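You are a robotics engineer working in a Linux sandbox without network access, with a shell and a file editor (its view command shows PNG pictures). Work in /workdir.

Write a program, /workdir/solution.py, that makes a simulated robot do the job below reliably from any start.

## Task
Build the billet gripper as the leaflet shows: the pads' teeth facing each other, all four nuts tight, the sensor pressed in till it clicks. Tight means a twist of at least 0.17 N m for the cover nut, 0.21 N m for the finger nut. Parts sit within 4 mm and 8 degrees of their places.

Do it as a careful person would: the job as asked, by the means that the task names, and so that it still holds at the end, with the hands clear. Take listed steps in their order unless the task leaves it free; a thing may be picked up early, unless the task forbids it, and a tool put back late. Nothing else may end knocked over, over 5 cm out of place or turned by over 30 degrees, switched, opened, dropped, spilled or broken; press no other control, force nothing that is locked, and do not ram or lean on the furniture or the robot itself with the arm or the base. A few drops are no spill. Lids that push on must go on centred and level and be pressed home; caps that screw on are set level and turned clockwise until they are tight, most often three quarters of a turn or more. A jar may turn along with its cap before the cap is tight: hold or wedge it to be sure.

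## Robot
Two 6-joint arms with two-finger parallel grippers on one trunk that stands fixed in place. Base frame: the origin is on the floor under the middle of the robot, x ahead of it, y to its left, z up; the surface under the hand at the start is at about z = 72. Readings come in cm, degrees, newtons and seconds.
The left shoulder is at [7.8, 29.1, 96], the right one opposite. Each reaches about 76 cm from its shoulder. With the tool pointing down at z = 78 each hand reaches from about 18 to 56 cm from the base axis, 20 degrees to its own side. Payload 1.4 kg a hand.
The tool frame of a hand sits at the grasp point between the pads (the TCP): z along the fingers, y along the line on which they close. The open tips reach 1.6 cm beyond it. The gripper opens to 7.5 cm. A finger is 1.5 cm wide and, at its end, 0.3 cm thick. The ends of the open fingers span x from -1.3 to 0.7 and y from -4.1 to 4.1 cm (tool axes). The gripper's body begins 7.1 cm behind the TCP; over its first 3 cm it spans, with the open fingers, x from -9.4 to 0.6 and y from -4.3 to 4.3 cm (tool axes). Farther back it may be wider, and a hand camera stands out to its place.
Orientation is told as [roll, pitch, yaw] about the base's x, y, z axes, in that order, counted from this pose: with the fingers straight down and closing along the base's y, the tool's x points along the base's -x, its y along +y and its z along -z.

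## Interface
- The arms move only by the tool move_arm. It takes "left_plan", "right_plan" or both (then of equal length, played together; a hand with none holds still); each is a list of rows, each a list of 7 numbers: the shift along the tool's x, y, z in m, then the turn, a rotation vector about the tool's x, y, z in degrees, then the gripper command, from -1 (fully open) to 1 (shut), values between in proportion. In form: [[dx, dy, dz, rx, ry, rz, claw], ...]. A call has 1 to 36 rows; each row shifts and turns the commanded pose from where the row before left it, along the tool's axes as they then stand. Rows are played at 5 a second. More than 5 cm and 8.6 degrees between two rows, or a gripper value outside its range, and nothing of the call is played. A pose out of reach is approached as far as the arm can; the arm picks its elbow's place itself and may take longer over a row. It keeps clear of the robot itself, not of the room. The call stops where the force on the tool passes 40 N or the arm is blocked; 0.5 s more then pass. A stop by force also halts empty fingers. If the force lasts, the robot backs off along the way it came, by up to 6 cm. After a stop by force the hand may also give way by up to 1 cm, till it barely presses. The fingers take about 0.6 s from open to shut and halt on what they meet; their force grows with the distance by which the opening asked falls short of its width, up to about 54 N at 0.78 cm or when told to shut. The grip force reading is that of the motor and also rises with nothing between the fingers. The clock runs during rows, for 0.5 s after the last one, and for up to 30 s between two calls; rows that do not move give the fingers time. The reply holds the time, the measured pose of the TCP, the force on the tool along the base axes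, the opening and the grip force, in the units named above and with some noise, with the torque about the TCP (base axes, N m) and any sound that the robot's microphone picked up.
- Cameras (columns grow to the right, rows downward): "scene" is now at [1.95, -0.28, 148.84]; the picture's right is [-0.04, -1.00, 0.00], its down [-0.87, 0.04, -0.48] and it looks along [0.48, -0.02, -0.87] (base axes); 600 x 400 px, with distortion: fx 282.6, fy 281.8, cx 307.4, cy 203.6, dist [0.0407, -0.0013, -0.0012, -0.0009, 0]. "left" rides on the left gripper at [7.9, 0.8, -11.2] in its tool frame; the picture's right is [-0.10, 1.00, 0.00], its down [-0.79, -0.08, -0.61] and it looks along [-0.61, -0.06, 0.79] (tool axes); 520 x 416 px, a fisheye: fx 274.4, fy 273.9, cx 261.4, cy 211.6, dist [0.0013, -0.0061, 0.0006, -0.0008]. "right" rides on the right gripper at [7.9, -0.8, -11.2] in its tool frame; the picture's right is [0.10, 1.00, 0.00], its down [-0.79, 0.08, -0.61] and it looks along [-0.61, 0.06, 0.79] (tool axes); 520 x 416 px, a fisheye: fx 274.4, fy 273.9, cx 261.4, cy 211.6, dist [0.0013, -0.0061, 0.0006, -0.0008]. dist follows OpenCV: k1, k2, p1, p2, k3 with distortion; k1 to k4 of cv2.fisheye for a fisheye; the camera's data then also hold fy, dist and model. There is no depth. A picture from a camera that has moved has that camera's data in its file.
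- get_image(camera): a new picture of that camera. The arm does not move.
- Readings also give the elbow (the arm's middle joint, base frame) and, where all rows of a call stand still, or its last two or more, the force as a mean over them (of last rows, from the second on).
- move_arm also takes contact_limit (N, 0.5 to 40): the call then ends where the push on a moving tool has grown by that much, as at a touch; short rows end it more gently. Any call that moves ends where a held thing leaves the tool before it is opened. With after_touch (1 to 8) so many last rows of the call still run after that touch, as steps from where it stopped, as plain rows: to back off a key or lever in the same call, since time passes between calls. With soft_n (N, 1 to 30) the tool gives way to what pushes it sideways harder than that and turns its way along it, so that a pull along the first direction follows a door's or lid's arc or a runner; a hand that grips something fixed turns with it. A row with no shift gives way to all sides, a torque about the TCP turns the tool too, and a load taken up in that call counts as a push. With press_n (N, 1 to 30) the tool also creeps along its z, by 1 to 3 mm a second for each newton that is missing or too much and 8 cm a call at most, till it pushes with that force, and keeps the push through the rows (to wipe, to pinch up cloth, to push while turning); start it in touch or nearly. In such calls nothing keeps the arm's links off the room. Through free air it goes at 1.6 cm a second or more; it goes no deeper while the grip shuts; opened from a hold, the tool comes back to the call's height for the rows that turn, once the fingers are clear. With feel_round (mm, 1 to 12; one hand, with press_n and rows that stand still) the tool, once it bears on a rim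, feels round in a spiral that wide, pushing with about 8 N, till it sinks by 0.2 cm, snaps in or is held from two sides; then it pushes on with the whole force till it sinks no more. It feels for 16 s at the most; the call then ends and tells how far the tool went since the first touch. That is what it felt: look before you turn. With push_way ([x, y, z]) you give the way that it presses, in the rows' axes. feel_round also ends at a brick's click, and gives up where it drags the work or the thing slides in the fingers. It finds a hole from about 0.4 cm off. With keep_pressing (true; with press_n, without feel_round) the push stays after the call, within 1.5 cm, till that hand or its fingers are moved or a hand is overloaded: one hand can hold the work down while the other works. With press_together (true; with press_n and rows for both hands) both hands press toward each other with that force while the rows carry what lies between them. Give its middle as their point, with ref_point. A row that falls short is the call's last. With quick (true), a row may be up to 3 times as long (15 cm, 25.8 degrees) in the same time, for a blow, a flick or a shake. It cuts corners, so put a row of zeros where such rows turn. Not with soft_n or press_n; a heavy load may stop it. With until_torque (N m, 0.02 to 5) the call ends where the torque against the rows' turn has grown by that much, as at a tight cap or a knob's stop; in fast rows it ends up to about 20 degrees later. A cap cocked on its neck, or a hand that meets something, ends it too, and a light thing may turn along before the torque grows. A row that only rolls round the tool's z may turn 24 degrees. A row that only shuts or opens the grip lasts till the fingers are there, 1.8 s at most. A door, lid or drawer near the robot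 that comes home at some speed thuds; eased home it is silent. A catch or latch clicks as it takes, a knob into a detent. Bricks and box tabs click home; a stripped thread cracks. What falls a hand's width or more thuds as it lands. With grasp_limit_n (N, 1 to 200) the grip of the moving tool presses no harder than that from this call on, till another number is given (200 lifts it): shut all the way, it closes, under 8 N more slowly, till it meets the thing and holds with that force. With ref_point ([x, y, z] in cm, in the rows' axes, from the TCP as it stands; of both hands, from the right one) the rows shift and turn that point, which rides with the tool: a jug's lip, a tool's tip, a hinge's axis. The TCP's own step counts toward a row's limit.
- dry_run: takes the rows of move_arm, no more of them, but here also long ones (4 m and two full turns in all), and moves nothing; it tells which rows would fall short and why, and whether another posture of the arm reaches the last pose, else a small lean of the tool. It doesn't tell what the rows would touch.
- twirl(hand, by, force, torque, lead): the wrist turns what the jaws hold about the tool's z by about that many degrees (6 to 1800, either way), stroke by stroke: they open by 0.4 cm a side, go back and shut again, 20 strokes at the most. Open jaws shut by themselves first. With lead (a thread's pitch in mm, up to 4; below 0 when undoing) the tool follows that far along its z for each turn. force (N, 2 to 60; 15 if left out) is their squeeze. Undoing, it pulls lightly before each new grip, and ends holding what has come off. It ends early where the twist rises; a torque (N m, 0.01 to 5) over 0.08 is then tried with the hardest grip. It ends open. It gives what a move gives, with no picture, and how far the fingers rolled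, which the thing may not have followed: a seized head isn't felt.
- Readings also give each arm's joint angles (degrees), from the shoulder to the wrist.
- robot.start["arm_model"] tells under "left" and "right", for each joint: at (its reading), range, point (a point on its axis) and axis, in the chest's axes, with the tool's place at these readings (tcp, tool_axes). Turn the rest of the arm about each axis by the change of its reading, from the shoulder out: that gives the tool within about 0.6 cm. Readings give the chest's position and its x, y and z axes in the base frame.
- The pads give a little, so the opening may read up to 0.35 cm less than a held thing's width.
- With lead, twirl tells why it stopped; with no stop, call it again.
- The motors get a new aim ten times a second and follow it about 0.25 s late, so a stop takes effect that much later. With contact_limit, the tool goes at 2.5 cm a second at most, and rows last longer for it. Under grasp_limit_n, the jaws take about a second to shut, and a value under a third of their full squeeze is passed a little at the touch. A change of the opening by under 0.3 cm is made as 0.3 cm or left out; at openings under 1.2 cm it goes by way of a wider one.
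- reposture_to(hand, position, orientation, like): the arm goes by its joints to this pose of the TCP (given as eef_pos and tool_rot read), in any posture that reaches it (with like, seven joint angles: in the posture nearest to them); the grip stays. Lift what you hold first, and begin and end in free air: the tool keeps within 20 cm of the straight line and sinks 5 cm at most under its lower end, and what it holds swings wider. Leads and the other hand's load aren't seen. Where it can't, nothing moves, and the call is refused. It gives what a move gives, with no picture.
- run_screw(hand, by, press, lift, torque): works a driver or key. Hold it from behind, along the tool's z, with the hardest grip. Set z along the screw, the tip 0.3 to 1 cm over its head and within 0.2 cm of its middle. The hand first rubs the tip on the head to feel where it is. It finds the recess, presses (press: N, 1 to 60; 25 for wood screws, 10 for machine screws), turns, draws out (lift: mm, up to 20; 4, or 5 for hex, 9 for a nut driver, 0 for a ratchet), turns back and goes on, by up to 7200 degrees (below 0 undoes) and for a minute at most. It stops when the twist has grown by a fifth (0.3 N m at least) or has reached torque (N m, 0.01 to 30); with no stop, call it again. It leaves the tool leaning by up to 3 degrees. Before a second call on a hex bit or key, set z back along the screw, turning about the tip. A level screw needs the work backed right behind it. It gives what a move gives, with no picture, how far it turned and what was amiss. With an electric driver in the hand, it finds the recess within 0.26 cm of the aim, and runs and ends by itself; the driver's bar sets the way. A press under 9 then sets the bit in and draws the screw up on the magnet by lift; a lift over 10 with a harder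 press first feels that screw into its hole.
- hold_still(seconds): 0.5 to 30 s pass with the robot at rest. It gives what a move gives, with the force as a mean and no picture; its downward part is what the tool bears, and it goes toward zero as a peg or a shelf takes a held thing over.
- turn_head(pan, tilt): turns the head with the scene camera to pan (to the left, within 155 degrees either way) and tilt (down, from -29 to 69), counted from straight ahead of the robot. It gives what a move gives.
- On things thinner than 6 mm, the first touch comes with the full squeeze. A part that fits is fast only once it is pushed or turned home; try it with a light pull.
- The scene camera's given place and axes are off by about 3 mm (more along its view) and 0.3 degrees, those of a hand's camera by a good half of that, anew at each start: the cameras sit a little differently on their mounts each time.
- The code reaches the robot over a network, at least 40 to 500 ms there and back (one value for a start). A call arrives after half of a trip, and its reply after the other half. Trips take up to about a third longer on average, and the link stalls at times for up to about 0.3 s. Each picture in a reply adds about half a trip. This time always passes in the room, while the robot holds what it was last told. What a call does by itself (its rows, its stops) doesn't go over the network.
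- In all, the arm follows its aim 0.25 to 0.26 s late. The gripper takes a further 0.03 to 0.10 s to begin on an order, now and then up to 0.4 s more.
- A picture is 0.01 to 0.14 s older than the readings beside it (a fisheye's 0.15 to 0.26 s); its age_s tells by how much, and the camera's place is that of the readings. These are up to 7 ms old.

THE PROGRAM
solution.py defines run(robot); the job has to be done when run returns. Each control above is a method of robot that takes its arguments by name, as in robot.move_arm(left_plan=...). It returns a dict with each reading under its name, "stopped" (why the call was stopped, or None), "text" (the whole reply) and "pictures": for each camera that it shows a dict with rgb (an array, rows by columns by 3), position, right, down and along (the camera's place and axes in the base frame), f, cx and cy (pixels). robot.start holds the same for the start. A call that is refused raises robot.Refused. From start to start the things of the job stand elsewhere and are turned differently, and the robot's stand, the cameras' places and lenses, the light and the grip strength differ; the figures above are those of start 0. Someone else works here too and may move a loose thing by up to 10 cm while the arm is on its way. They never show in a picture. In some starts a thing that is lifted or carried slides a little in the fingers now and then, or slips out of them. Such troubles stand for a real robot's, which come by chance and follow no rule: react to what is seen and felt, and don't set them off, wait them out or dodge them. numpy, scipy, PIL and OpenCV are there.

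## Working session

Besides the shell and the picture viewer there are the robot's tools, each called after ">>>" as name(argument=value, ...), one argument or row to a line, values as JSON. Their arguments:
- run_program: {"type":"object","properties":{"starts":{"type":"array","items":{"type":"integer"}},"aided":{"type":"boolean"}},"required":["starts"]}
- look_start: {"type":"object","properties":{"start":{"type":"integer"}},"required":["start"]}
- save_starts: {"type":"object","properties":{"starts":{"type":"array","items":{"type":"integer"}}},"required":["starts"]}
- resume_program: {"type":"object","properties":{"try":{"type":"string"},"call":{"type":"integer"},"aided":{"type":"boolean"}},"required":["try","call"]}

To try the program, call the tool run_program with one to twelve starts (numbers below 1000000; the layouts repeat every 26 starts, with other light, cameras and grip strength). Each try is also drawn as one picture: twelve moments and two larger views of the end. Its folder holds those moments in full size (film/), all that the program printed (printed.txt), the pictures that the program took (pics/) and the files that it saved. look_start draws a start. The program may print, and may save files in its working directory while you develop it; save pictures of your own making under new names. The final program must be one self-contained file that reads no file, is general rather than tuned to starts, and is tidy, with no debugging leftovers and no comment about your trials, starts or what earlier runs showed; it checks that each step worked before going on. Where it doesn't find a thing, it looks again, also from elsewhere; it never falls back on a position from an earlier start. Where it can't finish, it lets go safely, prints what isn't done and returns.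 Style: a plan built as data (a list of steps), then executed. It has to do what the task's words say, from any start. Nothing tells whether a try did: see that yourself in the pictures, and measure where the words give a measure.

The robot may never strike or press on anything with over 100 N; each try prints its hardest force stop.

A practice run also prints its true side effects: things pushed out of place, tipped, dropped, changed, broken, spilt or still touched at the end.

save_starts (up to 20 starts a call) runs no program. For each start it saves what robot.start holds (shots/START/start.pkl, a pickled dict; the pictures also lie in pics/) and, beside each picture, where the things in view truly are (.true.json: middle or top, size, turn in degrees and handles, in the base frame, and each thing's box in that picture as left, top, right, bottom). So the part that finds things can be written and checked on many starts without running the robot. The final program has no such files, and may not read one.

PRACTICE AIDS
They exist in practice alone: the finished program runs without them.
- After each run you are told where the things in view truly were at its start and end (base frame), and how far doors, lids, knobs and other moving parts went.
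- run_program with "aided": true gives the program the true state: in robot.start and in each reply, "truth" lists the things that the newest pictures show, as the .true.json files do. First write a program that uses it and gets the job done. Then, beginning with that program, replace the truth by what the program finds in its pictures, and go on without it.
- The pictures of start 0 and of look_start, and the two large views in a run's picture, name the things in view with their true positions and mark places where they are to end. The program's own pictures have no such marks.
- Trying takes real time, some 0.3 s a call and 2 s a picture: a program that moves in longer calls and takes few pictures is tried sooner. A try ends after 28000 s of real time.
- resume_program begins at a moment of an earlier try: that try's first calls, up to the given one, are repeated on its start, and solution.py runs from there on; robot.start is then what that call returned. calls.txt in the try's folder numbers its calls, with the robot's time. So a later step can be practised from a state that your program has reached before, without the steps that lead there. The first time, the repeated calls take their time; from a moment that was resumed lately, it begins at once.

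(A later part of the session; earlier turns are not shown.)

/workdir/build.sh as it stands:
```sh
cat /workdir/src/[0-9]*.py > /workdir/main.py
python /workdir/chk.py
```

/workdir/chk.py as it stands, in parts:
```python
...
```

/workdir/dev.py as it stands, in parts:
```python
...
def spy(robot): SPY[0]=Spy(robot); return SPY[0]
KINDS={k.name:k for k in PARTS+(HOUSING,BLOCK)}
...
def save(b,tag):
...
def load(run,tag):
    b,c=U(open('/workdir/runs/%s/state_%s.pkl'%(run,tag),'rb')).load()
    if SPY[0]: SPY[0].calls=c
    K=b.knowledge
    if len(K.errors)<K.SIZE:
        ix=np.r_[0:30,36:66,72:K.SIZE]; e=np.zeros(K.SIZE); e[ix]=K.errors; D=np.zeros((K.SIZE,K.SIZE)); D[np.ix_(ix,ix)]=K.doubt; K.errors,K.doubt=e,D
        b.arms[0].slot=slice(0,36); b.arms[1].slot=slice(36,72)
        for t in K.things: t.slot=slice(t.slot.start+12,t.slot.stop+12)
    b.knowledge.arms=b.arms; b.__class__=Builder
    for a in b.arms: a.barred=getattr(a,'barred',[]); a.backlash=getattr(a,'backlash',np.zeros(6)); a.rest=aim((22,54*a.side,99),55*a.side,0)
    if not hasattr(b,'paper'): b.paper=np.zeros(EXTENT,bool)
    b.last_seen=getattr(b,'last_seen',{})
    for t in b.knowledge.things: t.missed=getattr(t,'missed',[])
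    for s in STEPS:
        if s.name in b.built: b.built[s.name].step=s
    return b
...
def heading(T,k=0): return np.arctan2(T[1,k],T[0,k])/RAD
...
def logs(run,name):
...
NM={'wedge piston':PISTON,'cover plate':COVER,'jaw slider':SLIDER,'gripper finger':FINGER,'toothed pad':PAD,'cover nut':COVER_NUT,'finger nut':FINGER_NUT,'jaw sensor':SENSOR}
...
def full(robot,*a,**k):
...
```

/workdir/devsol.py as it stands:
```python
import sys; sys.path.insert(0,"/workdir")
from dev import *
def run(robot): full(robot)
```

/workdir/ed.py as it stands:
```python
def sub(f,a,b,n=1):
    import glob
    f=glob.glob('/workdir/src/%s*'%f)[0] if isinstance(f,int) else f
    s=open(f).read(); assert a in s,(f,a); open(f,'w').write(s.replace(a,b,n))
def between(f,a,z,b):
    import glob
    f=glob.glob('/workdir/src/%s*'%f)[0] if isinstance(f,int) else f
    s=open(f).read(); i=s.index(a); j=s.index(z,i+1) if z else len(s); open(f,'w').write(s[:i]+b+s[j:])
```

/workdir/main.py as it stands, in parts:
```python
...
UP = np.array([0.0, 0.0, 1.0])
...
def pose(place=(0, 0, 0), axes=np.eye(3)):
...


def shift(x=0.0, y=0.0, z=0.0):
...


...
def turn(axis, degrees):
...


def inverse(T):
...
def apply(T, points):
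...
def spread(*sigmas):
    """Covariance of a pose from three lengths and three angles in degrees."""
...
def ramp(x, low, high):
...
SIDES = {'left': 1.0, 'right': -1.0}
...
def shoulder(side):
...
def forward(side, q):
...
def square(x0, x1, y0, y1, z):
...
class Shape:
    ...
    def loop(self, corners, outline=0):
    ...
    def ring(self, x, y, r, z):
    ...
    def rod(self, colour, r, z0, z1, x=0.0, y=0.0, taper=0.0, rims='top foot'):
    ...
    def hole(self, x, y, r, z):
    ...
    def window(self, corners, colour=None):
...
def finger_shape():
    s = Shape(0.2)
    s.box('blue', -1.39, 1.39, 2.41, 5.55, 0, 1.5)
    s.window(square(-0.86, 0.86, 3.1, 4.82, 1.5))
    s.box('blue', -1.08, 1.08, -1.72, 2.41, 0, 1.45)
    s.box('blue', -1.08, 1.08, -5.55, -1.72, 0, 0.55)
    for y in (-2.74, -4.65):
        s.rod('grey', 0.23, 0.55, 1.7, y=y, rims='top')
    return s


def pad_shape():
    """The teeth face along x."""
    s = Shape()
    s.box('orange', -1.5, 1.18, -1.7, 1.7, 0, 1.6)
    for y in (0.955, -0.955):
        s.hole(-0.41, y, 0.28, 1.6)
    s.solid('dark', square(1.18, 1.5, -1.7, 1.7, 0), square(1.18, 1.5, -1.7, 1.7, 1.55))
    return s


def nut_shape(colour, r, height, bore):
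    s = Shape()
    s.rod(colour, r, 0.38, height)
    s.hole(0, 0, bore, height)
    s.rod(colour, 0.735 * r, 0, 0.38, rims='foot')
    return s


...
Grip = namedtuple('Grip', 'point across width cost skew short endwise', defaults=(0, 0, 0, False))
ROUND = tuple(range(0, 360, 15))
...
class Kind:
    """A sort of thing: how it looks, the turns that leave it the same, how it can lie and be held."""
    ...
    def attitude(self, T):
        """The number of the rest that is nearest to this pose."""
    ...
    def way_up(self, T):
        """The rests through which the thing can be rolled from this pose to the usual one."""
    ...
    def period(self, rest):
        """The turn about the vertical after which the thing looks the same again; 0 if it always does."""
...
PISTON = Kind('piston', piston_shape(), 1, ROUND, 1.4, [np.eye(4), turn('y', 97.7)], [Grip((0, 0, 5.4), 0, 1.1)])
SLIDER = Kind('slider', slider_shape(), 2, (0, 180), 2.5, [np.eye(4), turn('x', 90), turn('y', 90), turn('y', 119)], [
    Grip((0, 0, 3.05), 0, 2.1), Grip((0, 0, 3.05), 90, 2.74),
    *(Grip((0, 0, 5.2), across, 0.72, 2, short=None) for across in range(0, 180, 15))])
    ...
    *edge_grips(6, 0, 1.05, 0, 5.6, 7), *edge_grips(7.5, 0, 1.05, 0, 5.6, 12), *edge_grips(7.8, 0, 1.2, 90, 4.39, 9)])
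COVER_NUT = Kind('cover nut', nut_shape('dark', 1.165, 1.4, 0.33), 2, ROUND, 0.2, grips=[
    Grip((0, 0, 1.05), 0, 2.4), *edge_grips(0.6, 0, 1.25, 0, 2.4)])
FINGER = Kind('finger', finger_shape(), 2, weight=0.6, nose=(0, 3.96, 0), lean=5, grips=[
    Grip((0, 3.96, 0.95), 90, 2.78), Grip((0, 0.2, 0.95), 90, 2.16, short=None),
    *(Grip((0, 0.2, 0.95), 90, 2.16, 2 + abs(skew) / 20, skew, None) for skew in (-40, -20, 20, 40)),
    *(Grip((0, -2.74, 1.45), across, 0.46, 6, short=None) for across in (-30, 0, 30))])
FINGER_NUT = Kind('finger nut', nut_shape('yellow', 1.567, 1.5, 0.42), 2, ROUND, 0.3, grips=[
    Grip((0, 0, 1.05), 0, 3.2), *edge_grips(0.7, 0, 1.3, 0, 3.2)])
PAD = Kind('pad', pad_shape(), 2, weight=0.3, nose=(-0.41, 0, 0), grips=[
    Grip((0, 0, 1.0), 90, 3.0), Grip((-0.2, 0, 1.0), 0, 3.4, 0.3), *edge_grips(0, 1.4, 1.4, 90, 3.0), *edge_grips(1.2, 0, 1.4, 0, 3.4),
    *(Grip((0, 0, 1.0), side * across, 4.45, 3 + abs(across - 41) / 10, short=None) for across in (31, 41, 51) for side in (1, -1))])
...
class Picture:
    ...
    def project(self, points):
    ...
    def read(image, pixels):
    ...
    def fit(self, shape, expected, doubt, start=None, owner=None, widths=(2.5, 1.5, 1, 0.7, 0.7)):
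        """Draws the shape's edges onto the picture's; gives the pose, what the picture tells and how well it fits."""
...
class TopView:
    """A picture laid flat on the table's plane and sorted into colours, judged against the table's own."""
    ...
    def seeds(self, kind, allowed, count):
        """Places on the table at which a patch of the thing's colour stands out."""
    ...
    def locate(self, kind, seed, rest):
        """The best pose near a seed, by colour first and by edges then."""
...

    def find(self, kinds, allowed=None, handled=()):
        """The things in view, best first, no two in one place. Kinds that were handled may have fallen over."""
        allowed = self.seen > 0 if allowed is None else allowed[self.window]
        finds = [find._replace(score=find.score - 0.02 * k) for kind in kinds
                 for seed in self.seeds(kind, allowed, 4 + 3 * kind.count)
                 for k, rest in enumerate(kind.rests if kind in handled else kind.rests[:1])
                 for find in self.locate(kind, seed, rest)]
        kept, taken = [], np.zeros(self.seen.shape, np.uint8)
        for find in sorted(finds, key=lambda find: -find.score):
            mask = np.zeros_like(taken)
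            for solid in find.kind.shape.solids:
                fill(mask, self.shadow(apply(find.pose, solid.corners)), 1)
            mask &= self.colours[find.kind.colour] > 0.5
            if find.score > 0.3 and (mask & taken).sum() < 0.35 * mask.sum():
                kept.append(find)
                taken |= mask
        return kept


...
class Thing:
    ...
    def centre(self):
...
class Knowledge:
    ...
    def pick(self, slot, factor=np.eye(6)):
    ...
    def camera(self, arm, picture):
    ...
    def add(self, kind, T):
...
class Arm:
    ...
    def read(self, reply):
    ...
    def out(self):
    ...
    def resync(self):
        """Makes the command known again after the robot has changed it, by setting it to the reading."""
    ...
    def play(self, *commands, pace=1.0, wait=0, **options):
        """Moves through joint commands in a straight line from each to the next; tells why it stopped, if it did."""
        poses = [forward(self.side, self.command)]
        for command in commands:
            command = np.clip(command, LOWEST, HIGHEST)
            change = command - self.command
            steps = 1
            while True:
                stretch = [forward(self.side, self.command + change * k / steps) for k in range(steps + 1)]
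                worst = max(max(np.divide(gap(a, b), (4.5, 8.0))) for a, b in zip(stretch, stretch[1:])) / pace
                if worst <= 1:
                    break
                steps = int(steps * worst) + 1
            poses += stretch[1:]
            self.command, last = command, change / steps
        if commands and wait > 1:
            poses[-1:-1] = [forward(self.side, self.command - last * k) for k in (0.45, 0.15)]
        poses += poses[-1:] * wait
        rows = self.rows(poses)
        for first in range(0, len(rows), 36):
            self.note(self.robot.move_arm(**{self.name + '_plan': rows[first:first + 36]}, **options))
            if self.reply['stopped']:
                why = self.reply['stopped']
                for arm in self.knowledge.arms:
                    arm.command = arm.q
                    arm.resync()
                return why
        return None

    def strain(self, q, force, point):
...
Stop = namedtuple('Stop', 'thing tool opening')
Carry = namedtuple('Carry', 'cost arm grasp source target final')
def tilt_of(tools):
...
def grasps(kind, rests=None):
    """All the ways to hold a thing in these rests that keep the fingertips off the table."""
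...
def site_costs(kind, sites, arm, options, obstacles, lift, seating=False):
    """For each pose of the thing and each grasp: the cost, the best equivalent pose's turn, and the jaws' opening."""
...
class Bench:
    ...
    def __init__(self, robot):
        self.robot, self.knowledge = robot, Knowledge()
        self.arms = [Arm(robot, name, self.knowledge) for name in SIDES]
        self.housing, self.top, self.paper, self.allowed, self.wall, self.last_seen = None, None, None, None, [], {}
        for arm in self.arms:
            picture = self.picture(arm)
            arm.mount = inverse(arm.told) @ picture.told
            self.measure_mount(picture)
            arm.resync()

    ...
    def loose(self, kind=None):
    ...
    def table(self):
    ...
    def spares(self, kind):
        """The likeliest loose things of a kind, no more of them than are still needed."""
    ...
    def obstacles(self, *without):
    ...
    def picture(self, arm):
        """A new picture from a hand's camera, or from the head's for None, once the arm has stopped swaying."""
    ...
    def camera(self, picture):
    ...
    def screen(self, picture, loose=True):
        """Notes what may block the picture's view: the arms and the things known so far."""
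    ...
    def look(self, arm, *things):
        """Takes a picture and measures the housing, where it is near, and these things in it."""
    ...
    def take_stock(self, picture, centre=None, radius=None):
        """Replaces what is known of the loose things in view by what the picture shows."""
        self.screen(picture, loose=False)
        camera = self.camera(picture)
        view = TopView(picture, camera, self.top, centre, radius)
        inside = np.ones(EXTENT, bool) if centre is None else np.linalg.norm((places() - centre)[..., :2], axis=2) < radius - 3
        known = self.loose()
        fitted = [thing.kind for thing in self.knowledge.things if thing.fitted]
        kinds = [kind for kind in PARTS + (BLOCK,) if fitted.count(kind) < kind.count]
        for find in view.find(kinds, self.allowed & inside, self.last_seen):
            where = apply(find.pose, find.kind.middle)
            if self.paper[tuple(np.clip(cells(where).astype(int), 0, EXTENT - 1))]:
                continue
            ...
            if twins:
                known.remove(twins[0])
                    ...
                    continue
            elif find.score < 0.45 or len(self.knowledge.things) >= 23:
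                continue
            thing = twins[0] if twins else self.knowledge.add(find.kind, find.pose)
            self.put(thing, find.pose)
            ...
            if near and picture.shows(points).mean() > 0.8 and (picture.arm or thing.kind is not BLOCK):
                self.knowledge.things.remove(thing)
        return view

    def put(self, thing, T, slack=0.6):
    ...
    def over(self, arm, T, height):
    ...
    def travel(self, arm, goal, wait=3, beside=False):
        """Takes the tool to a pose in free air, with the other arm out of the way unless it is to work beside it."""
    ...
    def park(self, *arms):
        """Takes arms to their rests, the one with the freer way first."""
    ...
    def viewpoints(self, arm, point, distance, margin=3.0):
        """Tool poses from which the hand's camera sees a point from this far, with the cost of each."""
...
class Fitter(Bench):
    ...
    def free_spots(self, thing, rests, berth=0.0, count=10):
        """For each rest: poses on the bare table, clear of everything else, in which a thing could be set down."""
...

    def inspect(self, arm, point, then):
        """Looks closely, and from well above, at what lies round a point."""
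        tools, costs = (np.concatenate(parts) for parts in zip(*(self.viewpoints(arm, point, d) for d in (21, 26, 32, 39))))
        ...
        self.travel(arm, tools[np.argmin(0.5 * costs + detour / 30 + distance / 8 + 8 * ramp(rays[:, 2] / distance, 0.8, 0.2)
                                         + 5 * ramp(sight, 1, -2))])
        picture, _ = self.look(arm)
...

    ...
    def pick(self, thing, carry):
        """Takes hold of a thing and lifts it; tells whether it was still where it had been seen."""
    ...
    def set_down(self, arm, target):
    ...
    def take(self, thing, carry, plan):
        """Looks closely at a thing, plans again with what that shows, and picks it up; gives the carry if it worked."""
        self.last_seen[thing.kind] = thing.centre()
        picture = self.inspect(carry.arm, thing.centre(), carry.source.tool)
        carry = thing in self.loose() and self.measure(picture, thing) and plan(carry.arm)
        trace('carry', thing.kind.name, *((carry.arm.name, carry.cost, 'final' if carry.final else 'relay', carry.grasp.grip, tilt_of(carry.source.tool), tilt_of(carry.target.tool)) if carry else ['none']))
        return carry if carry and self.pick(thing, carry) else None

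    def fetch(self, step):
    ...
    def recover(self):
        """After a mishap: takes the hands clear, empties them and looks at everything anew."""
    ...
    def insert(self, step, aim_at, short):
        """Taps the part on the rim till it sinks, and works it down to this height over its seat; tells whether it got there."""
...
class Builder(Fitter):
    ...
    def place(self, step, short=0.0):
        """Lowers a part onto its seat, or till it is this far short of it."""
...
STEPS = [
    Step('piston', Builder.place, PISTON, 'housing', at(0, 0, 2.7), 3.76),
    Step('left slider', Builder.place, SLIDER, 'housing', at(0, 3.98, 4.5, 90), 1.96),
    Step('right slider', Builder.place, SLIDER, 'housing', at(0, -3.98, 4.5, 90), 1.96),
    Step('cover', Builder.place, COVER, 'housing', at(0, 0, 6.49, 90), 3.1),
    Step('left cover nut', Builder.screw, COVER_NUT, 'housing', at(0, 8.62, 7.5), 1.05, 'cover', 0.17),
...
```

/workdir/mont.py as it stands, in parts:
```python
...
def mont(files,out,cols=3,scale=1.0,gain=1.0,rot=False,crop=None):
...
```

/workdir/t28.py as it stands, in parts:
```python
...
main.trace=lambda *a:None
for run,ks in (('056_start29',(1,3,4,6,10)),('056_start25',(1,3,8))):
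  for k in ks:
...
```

```bash
cd /workdir; cat > e1.py <<'E'
from ed import *
sub(2,'''    s.window(square(-0.86, 0.86, 3.1, 4.82, 1.5))
''','''    s.window(square(-0.86, 0.86, 3.1, 4.82, 1.5))
    s.loop(square(-0.86, 0.86, 3.1, 4.82, 0))
''')
sub(2,'''        s.hole(-0.41, y, 0.28, 1.6)
''','''        s.hole(-0.41, y, 0.28, 1.6)
        s.ring(-0.41, y, 0.28, 0)
''')
sub(2,'''    s.rod(colour, 0.735 * r, 0, 0.38, rims='foot')
''','''    s.rod(colour, 0.735 * r, 0, 0.38, rims='foot')
    s.ring(0, 0, bore, 0)
''')
sub(2,'''COVER_NUT = Kind('cover nut', nut_shape('dark', 1.165, 1.4, 0.33), 2, ROUND, 0.2, grips=[''',
'''NUT_ATTITUDES = [np.eye(4), turn('y', 90), turn('y', 180)]
COVER_NUT = Kind('cover nut', nut_shape('dark', 1.165, 1.4, 0.33), 2, ROUND, 0.2, NUT_ATTITUDES, [''')
sub(2,'''2, ROUND, 0.3, grips=[''','''2, ROUND, 0.3, NUT_ATTITUDES, [''')
sub(2,'''FINGER = Kind('finger', finger_shape(), 2, weight=0.6, nose=(0, 3.96, 0), lean=5, grips=[''',
'''FINGER_ATTITUDES = [np.eye(4), turn('x', 2.2) @ turn('y', 90), turn('x', 2.2) @ turn('y', -90), turn('x', -90), turn('x', -178.9)]
FINGER = Kind('finger', finger_shape(), 2, (0,), 0.6, FINGER_ATTITUDES, nose=(0, 3.96, 0), lean=5, grips=[''')
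sub(2,'''    *(Grip((0, -2.74, 1.45), across, 0.46, 6, short=None) for across in (-30, 0, 30))])''',
'''    *(Grip((0, -2.74, 1.45), across, 0.46, 6, short=None) for across in (-30, 0, 30)), Grip((0, -4.65, 1.45), 0, 0.46, 7, short=None)])''')
sub(2,'''PAD = Kind('pad', pad_shape(), 2, weight=0.3, nose=(-0.41, 0, 0), grips=[''',
'''PAD = Kind('pad', pad_shape(), 2, (0,), 0.3, [np.eye(4), turn('x', 90), turn('y', 90), turn('y', -90)], nose=(-0.41, 0, 0), grips=[''')
sub(6,'''self.wall, self.last_seen = None, None, None, None, [], {}
''','''self.wall = None, None, None, None, []
        self.last_seen, self.refuted = {}, []
''')
sub(6,'''            elif find.score < 0.45 or len(self.knowledge.things) >= 23:
                continue
''','''            elif find.score < 0.45 or len(self.knowledge.things) >= 23 or not picture.arm and any(
                    kind is find.kind and np.linalg.norm(place - where) < 3 for kind, place in self.refuted):
                continue
''')
sub(6,'''                self.knowledge.things.remove(thing)
        return view''','''                self.knowledge.things.remove(thing)
                self.refuted += [(thing.kind, where)] * bool(picture.arm)
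        return view''')
sub('dev.py',"    b.last_seen=getattr(b,'last_seen',{})","    b.last_seen=getattr(b,'last_seen',{}); b.refuted=getattr(b,'refuted',[]); b.upset=getattr(b,'upset',set())")
E
python e1.py && sh build.sh; cat >> dev.py <<'E'

def tumble(b,thing,k):
    """practice only: lays a thing in rest k"""
    kind=thing.kind
    def plan(fav=None):
        ob=b.obstacles(thing); options=grasps(kind,[kind.rests[kind.attitude(thing.pose)],kind.rests[k]]); after=[g._replace(tool=g.held,span=g.grip.width) for g in options]; best=None
        sites=b.free_spots(thing,[kind.rests[k]],3,5)[0]
        for a in b.arms:
            s=site_costs(kind,[thing.pose],a,options,ob,2.5); e=site_costs(kind,sites,a,after,ob,3.0); tot=s[0]+e[0]-.7*(a is fav)
            i,g=np.unravel_index(tot.argmin(),tot.shape)
            if np.isfinite(tot[i,g]) and (best is None or tot[i,g]<best.cost):
                A=thing.pose@s[1][0,g]; B=sites[i]@e[1][i,g]
                best=Carry(tot[i,g],a,options[g],Stop(A,A@options[g].tool,s[2][0,g]),Stop(B,B@after[g].tool,e[2][i,g]),False)
        return best
    for _ in range(3):
        c=plan()
        if not c: print('no plan to tumble',kind.name,k); return False
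        c=b.take(thing,c,plan)
        if c: b.set_down(c.arm,c.target); return True
        thing=min(b.loose(kind),key=lambda t:np.linalg.norm(t.centre()-thing.centre()))
def shots(b,thing,tag):
    """practice only: close pictures for offline work"""
    point=thing.centre(); arm=min(b.arms,key=lambda a:np.linalg.norm(shoulder(a.side)-point)); out=[]
    tools,costs=(np.concatenate(p) for p in zip(*(b.viewpoints(arm,point,d) for d in (21,26)))); rays=(tools@arm.mount)[:,:3,3]-point; seen=[]
    for _ in range(3):
        nov=np.min([np.linalg.norm(rays-r,axis=1) for r in seen]+[np.full(len(rays),12)],0); k=np.argmax(nov-costs-8*ramp(rays[:,2]/np.linalg.norm(rays,axis=1),.8,.2)); seen.append(rays[k])
        arm.claw=-1.; b.travel(arm,tools[k]); p,_=b.look(arm); b.screen(p,loose=False); cam=b.camera(p); p.arm=None; p.screens=[(None,*s[1:]) for s in p.screens]
        tr=min((t for t in SPY[0].truth if NM.get(t['name']) is thing.kind),key=lambda t:np.linalg.norm(np.array(t['centre'])-point))
        out.append(dict(p=p,cam=cam,kind=thing.kind.name,pose=thing.pose.copy(),truth=tr,table=b.table()))
    print('SHOT',tag,thing.kind.name,thing.kind.attitude(thing.pose),point,tr['centre'],tr['yaw'],tr['tilt'])
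    pickle.dump(out,open('shot_%s.pkl'%tag,'wb'))
E
grep "saved 0" runs/056_start*/log.txt; cat > solution.py <<'E'
import sys; sys.path.insert(0,"/workdir")
from dev import *
def run(robot):
    robot=spy(robot); QUIET.update(KINDS); b=load('056_start29','0')
    for kind,ks in ((COVER_NUT,(1,2)),(FINGER_NUT,(1,2)),(PAD,(1,)),(PAD,(2,)),(FINGER,(3,4)),(FINGER,(1,))):
        t=min((t for t in b.spares(kind) if kind.attitude(t.pose)==0),key=lambda t:min(np.linalg.norm(t.centre()-shoulder(a.side)) for a in b.arms))
        try:
            if kind.spins==ROUND: shots(b,t,kind.name.replace(' ','')+'0')
            for k in ks:
                if tumble(b,t,k): shots(b,t,kind.name.replace(' ','')+str(k))
        except Trouble as e: print('TROUBLE',e); b.recover()
    b.park(*b.arms); save(b,'mess')
E
```

```text
runs/056_start15/log.txt:== saved 0 at call 43 time 96.3 real 61
runs/056_start19/log.txt:== saved 0 at call 43 time 113.1 real 65
runs/056_start25/log.txt:== saved 0 at call 43 time 107.2 real 65
runs/056_start26/log.txt:== saved 0 at call 57 time 139.6 real 83
runs/056_start28/log.txt:== saved 0 at call 76 time 171.4 real 104
runs/056_start29/log.txt:== saved 0 at call 43 time 98.7 real 64
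```

```bash
cd /workdir; sed -i "s/turn('x', -178.9)/turn('x', -178.6)/" src/2_shapes.py; sh build.sh
```

```text
(no output)
```

>>> resume_program(
  try="056_start29",
  call=43,
  aided=true,
)

```text
start 29: the program ran to its end; ended at 448 s after 154 calls; force stops 0; side effects: none; picture: runs/060_start29/film.png
truly, at the start (base frame, cm): wedge piston middle [45.3, 18.2, 75.4], turned 107.0 degrees; cover plate middle [57.9, 32.5, 72.5], turned -64.0 degrees; jaw slider middle [71.9, -1.2, 74.8], turned 99.0 degrees; gripper finger middle [37.8, 22.4, 72.8], turned -34.0 degrees; toothed pad middle [64.5, -33.0, 72.8], turned -13.0 degrees; jaw slider middle [70.6, -16.5, 74.8], turned 92.0 degrees; gripper finger middle [67.5, 13.3, 72.8], turned 31.0 degrees; toothed pad middle [55.2, -13.2, 72.8], turned 101.0 degrees; cover nut middle [38.1, 2.1, 72.7], turned 152.0 degrees; finger nut middle [34.1, -21.4, 72.7], turned -177.0 degrees; cover nut middle [47.7, -17.5, 72.7], turned -34.0 degrees; finger nut middle [44.6, -26.3, 72.7], turned 42.0 degrees; jaw sensor middle [44.6, -2.0, 72.8], turned -144.0 degrees; short billet middle [44.8, -52.5, 73.6], turned -87.0 degrees; short billet middle [44.8, -61.0, 73.6], turned -94.0 degrees; short billet middle [57.8, -52.5, 73.6], turned 88.0 degrees
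truly, at the end (base frame, cm): 
SHOT covernut0 cover nut 0 [38.25  1.71 72.65] [38.1, 2.1, 72.7] 152.0 0
#51 carry cover nut left 3.03 relay Grip(point=(0, 0, 1.05), across=0, width=2.4, cost=0, skew=0, short=0, endwise=False) 55.0 -35.0
  #53 l sees housing q0.73 n324 blur 1.5 surprise 3.7
  #55 l sees housing q0.73 n319 blur 0.6 surprise 3.6
#59 pick miss [-0.02 -0.06  0.18 -0.23 -0.06  0.04]
#60 closed 2.23 2.4
SHOT covernut1 cover nut 1 [42.   42.07 73.01] [42.1, 41.9, 73.2] -10.0 90
#78 carry cover nut left 4.11 relay Grip(point=(0, 0, 1.05), across=0, width=2.4, cost=0, skew=0, short=0, endwise=False) -40.0 50.0
#84 pick miss [-0.05 -0.04 -0.07  0.43  0.1  -0.19]
#85 closed 2.2 2.4
SHOT covernut2 cover nut 2 [44.07 31.95 72.54] [44.0, 31.9, 72.8] 165.0 179
SHOT fingernut0 finger nut 0 [ 34.15 -21.72  72.6 ] [34.1, -21.4, 72.7] -177.0 0
#111 carry finger nut right 2.66 relay Grip(point=(0, 0, 1.05), across=0, width=3.2, cost=0, skew=0, short=0, endwise=False) -35.0 55.0
#119 pick miss [-0.1   0.01  0.   -0.14  0.04  0.18]
#120 closed 3.02 3.2
SHOT fingernut1 finger nut 1 [37.24 -8.13 73.41] [34.1, -21.4, 72.7] -177.0 0
#139 carry finger nut right 3.7 relay Grip(point=(0, 0, 1.05), across=0, width=3.2, cost=0, skew=0, short=0, endwise=False) 55.02 -35.0
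  #143 r sees finger nut q0.54 n148 blur 1.6 surprise 2.5
#148 pick miss [-0.03  0.03 -0.03  0.37 -0.09 -0.08]
#149 closed 3.02 3.2
  #151 r sees finger nut(held) q0.52 n110 blur 2.0 surprise 1.2
  #154 r sees finger nut(held) q0.53 n111 blur 1.2 surprise 1.2
SHOT fingernut2 finger nut 2 [ 42.06 -34.07  72.56] [44.6, -26.3, 72.7] 42.0 0
no plan to tumble pad 1
no plan to tumble pad 2
#167 carry finger none
#171 carry finger left 3.16 relay Grip(point=(0, 0.2, 0.95), across=90, width=2.16, cost=0, skew=0, short=None, endwise=False) -24.98 65.0
#178 pick miss [-0.06 -0.08 -0.03 -0.03 -0.06 -0.24]
#179 closed 2.12 2.16
  #184 l sees finger(held) q0.38 n209 blur 0.6 surprise 2.5
  #184 l sees finger(held) q0.69 n211 blur 2.2 surprise 4.2
SHOT finger3 finger 0 [37.98 21.91 72.66] [37.8, 22.4, 72.8] -34.0 0
no plan to tumble finger 4
no plan to tumble finger 1
== saved mess at call 197 time 448.1 real 178
```

```bash
cd /workdir; python -c "
from dev import *
from mont import mont
import glob
ims=[]
for f in sorted(glob.glob('runs/060_start29/shot_*nut*.pkl')):
  for s in pickle.load(open(f,'rb')):
    p=s['p']; k=KINDS[s['kind']]; u=p.project(apply(inverse(s['cam'])@s['pose'],k.middle)); im=np.clip(255*(p.rgb[:,:,::-1]/255.*1.5)**0.7,0,255).astype(np.uint8)
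    im=cv2.resize(cv2.getRectSubPix(im,(70,70),(float(u[0]),float(u[1]))),None,fx=3,fy=3,interpolation=cv2.INTER_CUBIC)[::-1,::-1].copy(); cv2.putText(im,f.split('_')[-1][:-4],(3,14),0,.5,(0,0,255),1); ims.append(im)
mont(ims,'v.png',6)
"
```

```text
(no output)
```

View /workdir/v.png

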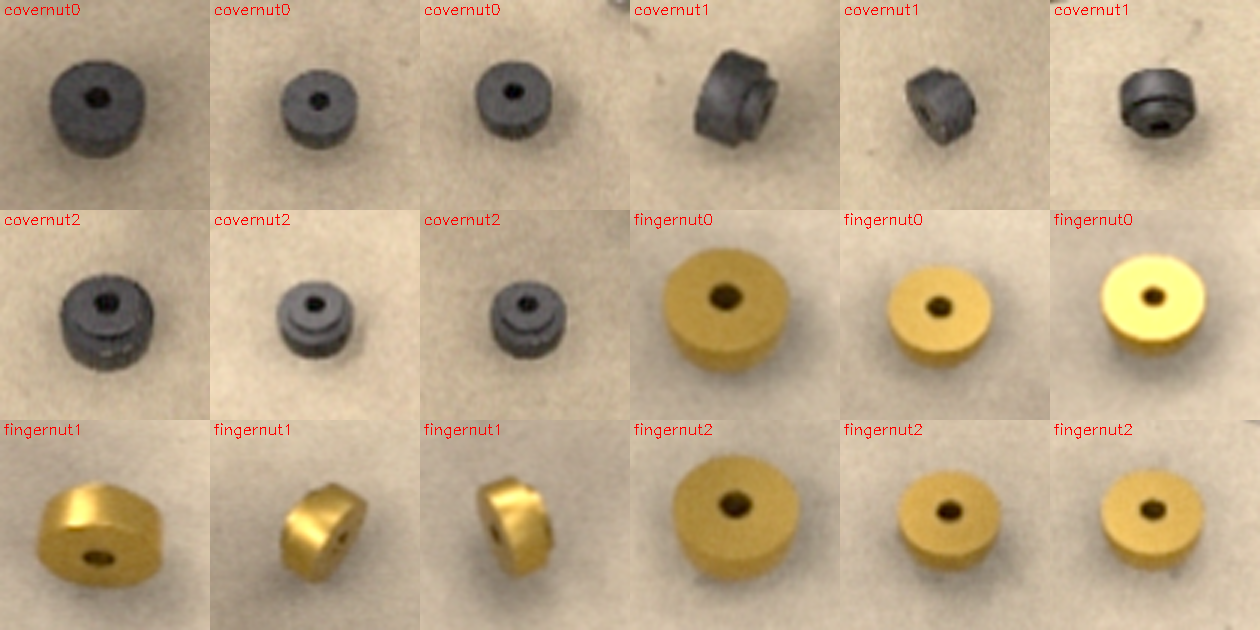

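```bash
cd /workdir; cat > t29.py <<'E'
from dev import *
import glob
main.trace=lambda *a:None
for f in sorted(glob.glob('runs/06*/shot_%s*.pkl'%sys.argv[1])):
  for s in pickle.load(open(f,'rb')):
    p=s['p']; k=KINDS[s['kind']]; c=apply(s['pose'],k.middle); v=TopView(p,s['cam'],None,c,17)
    seed=min(v.seeds(k,v.seen>0,10),key=lambda x:np.linalg.norm(x-c),default=None)
    if seed is None: print(f,'no seed'); continue
    out=[]
    for i,rest in enumerate(k.rests):
        for r in sorted(v.locate(k,seed,rest),key=lambda r:-r.score)[:2]:
            q=p.fit(k.shape,inverse(s['cam'])@r.pose,spread(*[1e-3]*6),widths=(0.7,))
            out.append('%d/%4.0f s%.2f q%.2f n%d'%(i,heading(r.pose,2 if abs(rest[2,2])<.9 else 0) if k.period(rest) else 0,r.score,q.quality,q.amount))
    print(f.split('_')[-1][:-4],'%4.0f'%heading(s['pose'],2),' | '.join(out))
E
python t29.py '*nut'
```

```text
covernut0    0 0/   0 s0.86 q0.72 n60 | 1/ 147 s0.73 q0.47 n64 | 1/ -48 s0.72 q0.45 n71 | 2/   0 s0.76 q0.53 n85
covernut0    0 0/   0 s0.88 q0.77 n49 | 1/  73 s0.75 q0.51 n51 | 1/-110 s0.75 q0.50 n57 | 2/   0 s0.79 q0.59 n68
covernut0    0 0/   0 s0.88 q0.77 n48 | 1/ 156 s0.74 q0.50 n50 | 1/-160 s0.74 q0.49 n51 | 2/   0 s0.78 q0.58 n68
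covernut1   80 0/   0 s0.63 q0.39 n60 | 1/  80 s0.82 q0.64 n61 | 1/-108 s0.73 q0.47 n61 | 2/   0 s0.64 q0.39 n83
covernut1   80 0/   0 s0.68 q0.46 n48 | 1/  80 s0.81 q0.61 n48 | 1/-115 s0.73 q0.47 n48 | 2/   0 s0.70 q0.48 n67
covernut1   80 0/   0 s0.76 q0.56 n48 | 1/  81 s0.82 q0.68 n55 | 1/-107 s0.81 q0.67 n50 | 2/   0 s0.68 q0.41 n67
covernut2    0 0/   0 s0.81 q0.62 n60 | 1/ -21 s0.76 q0.54 n71 | 1/  10 s0.76 q0.53 n71 | 2/   0 s0.84 q0.69 n85
covernut2    0 0/   0 s0.83 q0.69 n48 | 1/-119 s0.79 q0.58 n52 | 1/-141 s0.78 q0.57 n52 | 2/   0 s0.86 q0.73 n68
covernut2    0 0/   0 s0.84 q0.68 n49 | 1/ -66 s0.79 q0.58 n57 | 1/ 148 s0.77 q0.55 n51 | 2/   0 s0.85 q0.72 n68
fingernut0    0 0/   0 s0.88 q0.77 n77 | 1/-163 s0.76 q0.54 n78 | 1/-132 s0.72 q0.46 n80 | 2/   0 s0.75 q0.53 n108
fingernut0    0 0/   0 s0.87 q0.75 n63 | 1/ 150 s0.77 q0.55 n65 | 1/ 129 s0.76 q0.53 n65 | 2/   0 s0.76 q0.52 n88
fingernut0    0 0/   0 s0.86 q0.74 n62 | 1/-108 s0.77 q0.54 n63 | 1/ -83 s0.76 q0.54 n64 | 2/   0 s0.76 q0.52 n87
fingernut1 -140 0/   0 s0.75 q0.55 n77 | 1/-140 s0.86 q0.74 n79 | 1/  40 s0.78 q0.57 n87 | 2/   0 s0.71 q0.47 n108
fingernut1 -140 0/   0 s0.59 q0.44 n61 | 1/-140 s0.81 q0.64 n61 | 1/  47 s0.71 q0.48 n61 | 2/   0 s0.63 q0.47 n86
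fingernut1 -140 0/   0 s0.53 q0.37 n61 | 1/-141 s0.80 q0.62 n59 | 1/  32 s0.71 q0.47 n60 | 2/   0 s0.59 q0.41 n85
fingernut2    0 0/   0 s0.88 q0.77 n77 | 1/ 170 s0.76 q0.54 n78 | 1/-167 s0.73 q0.50 n80 | 2/   0 s0.75 q0.52 n109
fingernut2    0 0/   0 s0.87 q0.75 n63 | 1/-114 s0.75 q0.52 n65 | 1/-142 s0.75 q0.53 n65 | 2/   0 s0.75 q0.51 n88
fingernut2    0 0/   0 s0.88 q0.76 n62 | 1/ 108 s0.77 q0.55 n64 | 1/ 133 s0.74 q0.51 n65 | 2/   0 s0.77 q0.54 n87
```

```bash
cd /workdir; cat > e1.py <<'E'
from ed import *
sub(3,'''    def find(self, kinds, allowed=None, handled=()):
        """The things in view, best first, no two in one place. Kinds that were handled may have fallen over."""
        allowed = self.seen > 0 if allowed is None else allowed[self.window]
        finds = [find._replace(score=find.score - 0.02 * k) for kind in kinds
                 for seed in self.seeds(kind, allowed, 4 + 3 * kind.count)
                 for k, rest in enumerate(kind.rests if kind in handled else kind.rests[:1])
                 for find in self.locate(kind, seed, rest)]
''','''    def find(self, kinds, allowed=None, upset=()):
        """The things in view, best first, no two in one place. The upset kinds may lie in any of their rests;
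        one that is upside down shows more edges, and so fainter ones."""
        allowed = self.seen > 0 if allowed is None else allowed[self.window]
        finds = [find._replace(score=find.score - 0.02 * (k > 0) + 0.04 * (rest[2, 2] < -0.9)) for kind in kinds
                 for seed in self.seeds(kind, allowed, 4 + 3 * kind.count)
                 for k, rest in enumerate(kind.rests if kind in upset else kind.rests[:1])
                 for find in self.locate(kind, seed, rest)]
''')
sub(6,'''        self.last_seen, self.refuted = {}, []
''','''        self.last_seen, self.upset, self.refuted = {}, set(), []
''')
sub(6,'''        for find in view.find(kinds, self.allowed & inside, self.last_seen):''',
'''        for find in view.find(kinds, self.allowed & inside, [kind for kind in self.upset if picture.arm or kind.size.max() > 4]):''')
sub(6,'''                self.refuted += [(thing.kind, where)] * bool(picture.arm)
''','''                if picture.arm and thing.kind in self.upset:
                    self.refuted.append((thing.kind, where))
''')
sub(7,'''    def inspect(self, arm, point, then):
        """Looks closely, and from well above, at what lies round a point."""''','''    def inspect(self, arm, point, then, across=np.zeros(3)):
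        """Looks closely, from well above and across a direction, at what lies round a point."""''')
sub(7,'''                                         + 5 * ramp(sight, 1, -2))])''','''                                         + 5 * ramp(sight, 1, -2) + 8 * np.abs(rays @ across) / distance)])''')
sub(7,'''        picture = self.inspect(carry.arm, thing.centre(), carry.source.tool)
        carry = thing''','''        picture = self.inspect(carry.arm, thing.centre(), carry.source.tool)
        if thing in self.loose() and thing.kind.attitude(thing.pose):
            picture = self.inspect(carry.arm, thing.centre(), carry.source.tool, thing.pose[:3, 2] * (1 - UP))
        carry = thing''')
sub(7,'''        return carry if carry and self.pick(thing, carry) else None
''','''        if carry and self.pick(thing, carry):
            return carry
        self.upset.add(thing.kind)
        return None
''')
sub(7,'''            arm.resync()
            if arm.load and arm.opening < arm.width - 0.3:''','''            arm.resync()
            if arm.load:
                self.upset.add(arm.load.kind)
            if arm.load and arm.opening < arm.width - 0.3:''')
sub(7,'''            self.last_seen[thing.kind] = thing.centre()
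            self.knowledge.things.remove(self.built.pop(step.name))''','''            self.last_seen[thing.kind] = thing.centre()
            self.upset.add(thing.kind)
            self.knowledge.things.remove(self.built.pop(step.name))''')
E
python e1.py && sh build.sh; cat > t30.py <<'E'
from dev import *
main.trace=lambda *a:None
b=load('056_start29','0')
for kind,k in ((PAD,1),(PAD,2),(PAD,3),(FINGER,1),(FINGER,3),(FINGER,4),(COVER_NUT,1),(COVER_NUT,2),(PISTON,1),(SLIDER,1),(SLIDER,2),(SLIDER,3)):
    t=b.spares(kind)[0]; keep=t.pose; step=next(s for s in STEPS if s.kind is kind); out=[]; t0=time.time()
    for xy,h in (((40,35),0),((40,35),100),((33,-10),45),((33,-10),200),((60,-40),300)):
        t.pose=shift(*xy,b.table())@turn('z',h)@kind.rests[k]; c=b.plan(t,step)
        out.append('-' if not c else '%.0f>%d(%.0f>%.0f w%.1f)'%(c.cost,kind.attitude(c.target.thing),tilt_of(c.source.tool),tilt_of(c.target.tool),c.grasp.grip.width))
    t.pose=keep; print(kind.name,k,len(grasps(kind,kind.way_up(kind.rests[k]))),out,'%.1fs'%((time.time()-t0)/5))
E
python t30.py
```

```text
Traceback (most recent call last):
  File "/workdir/t30.py", line 7, in <module>
    t.pose=shift(*xy,b.table())@turn('z',h)@kind.rests[k]; c=b.plan(t,step)
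                                                             ~~~~~~^^^^^^^^
  File "/workdir/main.py", line 1828, in plan
    carry = plan_carry(thing, self.seat(step), step.rise, [], self.arms, obstacles, favourite)
                              ~~~~~~~~~^^^^^^
  File "/workdir/main.py", line 1795, in seat
    return self.built[step.support].pose @ step.seat
           ~~~~~~~~~~^^^^^^^^^^^^^^
KeyError: 'left finger'
```

```bash
cd /workdir; sed -i "s/^b=load.*//; s/    t=b.spares(kind)\[0\]; keep=t.pose; step=next(s for s in STEPS if s.kind is kind)/    step=next(s for s in STEPS if s.kind is kind); b=load('056_start29',str(STEPS.index(step))); t=b.spares(kind)[0]; keep=t.pose/" t30.py; python t30.py
```

```text
pad 1 696 ['9>0(50>-40 w3.0)', '10>1(10>10 w3.0)', '8>0(-40>50 w3.0)', '7>0(55>-35 w3.0)', '8>0(55>-35 w3.0)'] 5.4s
pad 2 696 ['11>2(10>10 w3.4)', '8>0(-40>50 w3.4)', '9>0(-40>50 w3.4)', '8>0(55>-35 w3.4)', '12>2(25>25 w3.4)'] 5.8s
pad 3 816 ['7>0(55>-35 w3.4)', '8>0(-40>50 w3.4)', '8>0(55>-35 w3.4)', '11>3(10>10 w3.4)', '12>3(25>25 w3.4)'] 5.3s
finger 1 404 ['23>1(10>10 w0.5)', '14>0(-35>55 w0.5)', '23>1(10>10 w0.5)', '15>0(55>-35 w0.5)', '24>1(10>10 w0.5)'] 3.2s
finger 3 615 ['6>0(-40>50 w2.8)', '8>0(55>-35 w2.2)', '7>0(-35>55 w2.8)', '7>0(-30>60 w2.8)', '9>3(25>25 w2.2)'] 3.6s
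finger 4 860 ['14>3(-29>60 w2.2)', '13>3(54>-35 w2.8)', '13>3(-19>70 w2.2)', '13>3(-19>70 w2.2)', '15>4(21>21 w2.8)'] 5.4s
cover nut 1 264 ['5>0(-30>60 w2.4)', '5>0(-40>50 w2.4)', '6>0(-30>60 w2.4)', '6>0(-25>65 w2.4)', '9>1(25>25 w2.4)'] 0.7s
cover nut 2 408 ['12>1(-35>55 w2.4)', '12>1(-35>55 w2.4)', '12>1(-35>55 w2.4)', '12>1(-35>55 w2.4)', '13>1(-35>55 w2.4)'] 4.1s
piston 1 85 ['7>0(-28>70 w1.1)', '6>0(-38>60 w1.1)', '7>0(-23>75 w1.1)', '9>0(-23>75 w1.1)', '10>1(27>27 w1.1)'] 0.4s
slider 1 687 ['11>0(-25>65 w0.7)', '6>0(-30>60 w2.7)', '7>0(-35>55 w2.7)', '7>0(-35>55 w2.7)', '8>0(55>-35 w2.7)'] 2.2s
slider 2 684 ['8>0(-30>60 w2.1)', '10>0(-25>65 w0.7)', '8>0(-30>60 w2.1)', '9>0(55>-35 w2.1)', '-'] 5.3s
slider 3 684 ['11>2(-19>10 w2.1)', '14>2(-24>5 w2.1)', '11>2(-19>10 w2.1)', '12>2(-19>10 w2.1)', '-'] 3.9s
```

```bash
cd /workdir; cat > a23.py <<'E'
from dev import *
import glob,re
for f in sorted(glob.glob('runs/%s/log.txt'%sys.argv[1])):
    run=f.split('/')[1]; L=open(f).read().split('\n')
    if not any('left the tool' in l or 'slipped' in l for l in L): continue
    P=logs(run,'play')
    for i,p in enumerate(P):
        if p['load'] and i and p['opening']<.15 and (P[i-1]['opening']>.15 or P[i-1]['arm']!=p['arm']):
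            j=max(j for j in range(i) if P[j]['arm']==p['arm'] and not P[j]['load']); A=forward(SIDES[p['arm']],P[j]['q1']); T=forward(SIDES[p['arm']],p['q1'])
            print(run,p['c'],p['load'],'picked',A[:3,3].round(0),'lost at',T[:3,3].round(0),'moves since',i-j)
E
python a23.py '0[45]*'
```

```text
041_start2 1864 finger nut picked [40. -0. 74.] lost at [40. -0. 76.] moves since 1
041_start2 2783 pad picked [33.  1. 74.] lost at [33.  1. 77.] moves since 1
041_start3 762 finger nut picked [ 33. -24.  76.] lost at [52. 22. 83.] moves since 39
045_start3 196 cover picked [58. 33. 74.] lost at [59. 33. 78.] moves since 1
045_start3 218 cover picked [58. 32. 74.] lost at [59. 33. 79.] moves since 1
045_start3 843 finger nut picked [ 34. -24.  76.] lost at [57.  8. 85.] moves since 100
045_start8 204 cover picked [60. 53. 74.] lost at [61. 53. 79.] moves since 1
045_start8 758 finger picked [44. 31. 74.] lost at [44. 31. 85.] moves since 2
046_start13 60 piston picked [44. 28. 78.] lost at [45. 26. 88.] moves since 2
046_start13 779 finger nut picked [ 29. -26.  74.] lost at [52. 12. 84.] moves since 26
046_start15 98 slider picked [57. -4. 75.] lost at [57. -4. 79.] moves since 1
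046_start17 534 finger nut picked [ 54. -15.  75.] lost at [ 54. -15.  78.] moves since 1
046_start19 350 cover picked [49. 37. 74.] lost at [51. 36. 75.] moves since 6
046_start20 55 piston picked [65. -7. 77.] lost at [65. -7. 81.] moves since 1
046_start20 503 finger picked [38. 17. 74.] lost at [38. 17. 76.] moves since 1
056_start15 482 cover nut picked [64. 14. 73.] lost at [64. 14. 75.] moves since 1
056_start29 1122 pad picked [34. -2. 75.] lost at [34. -1. 85.] moves since 2
```

```bash
cd /workdir; cp devsol.py solution.py
```

```text
(no output)
```

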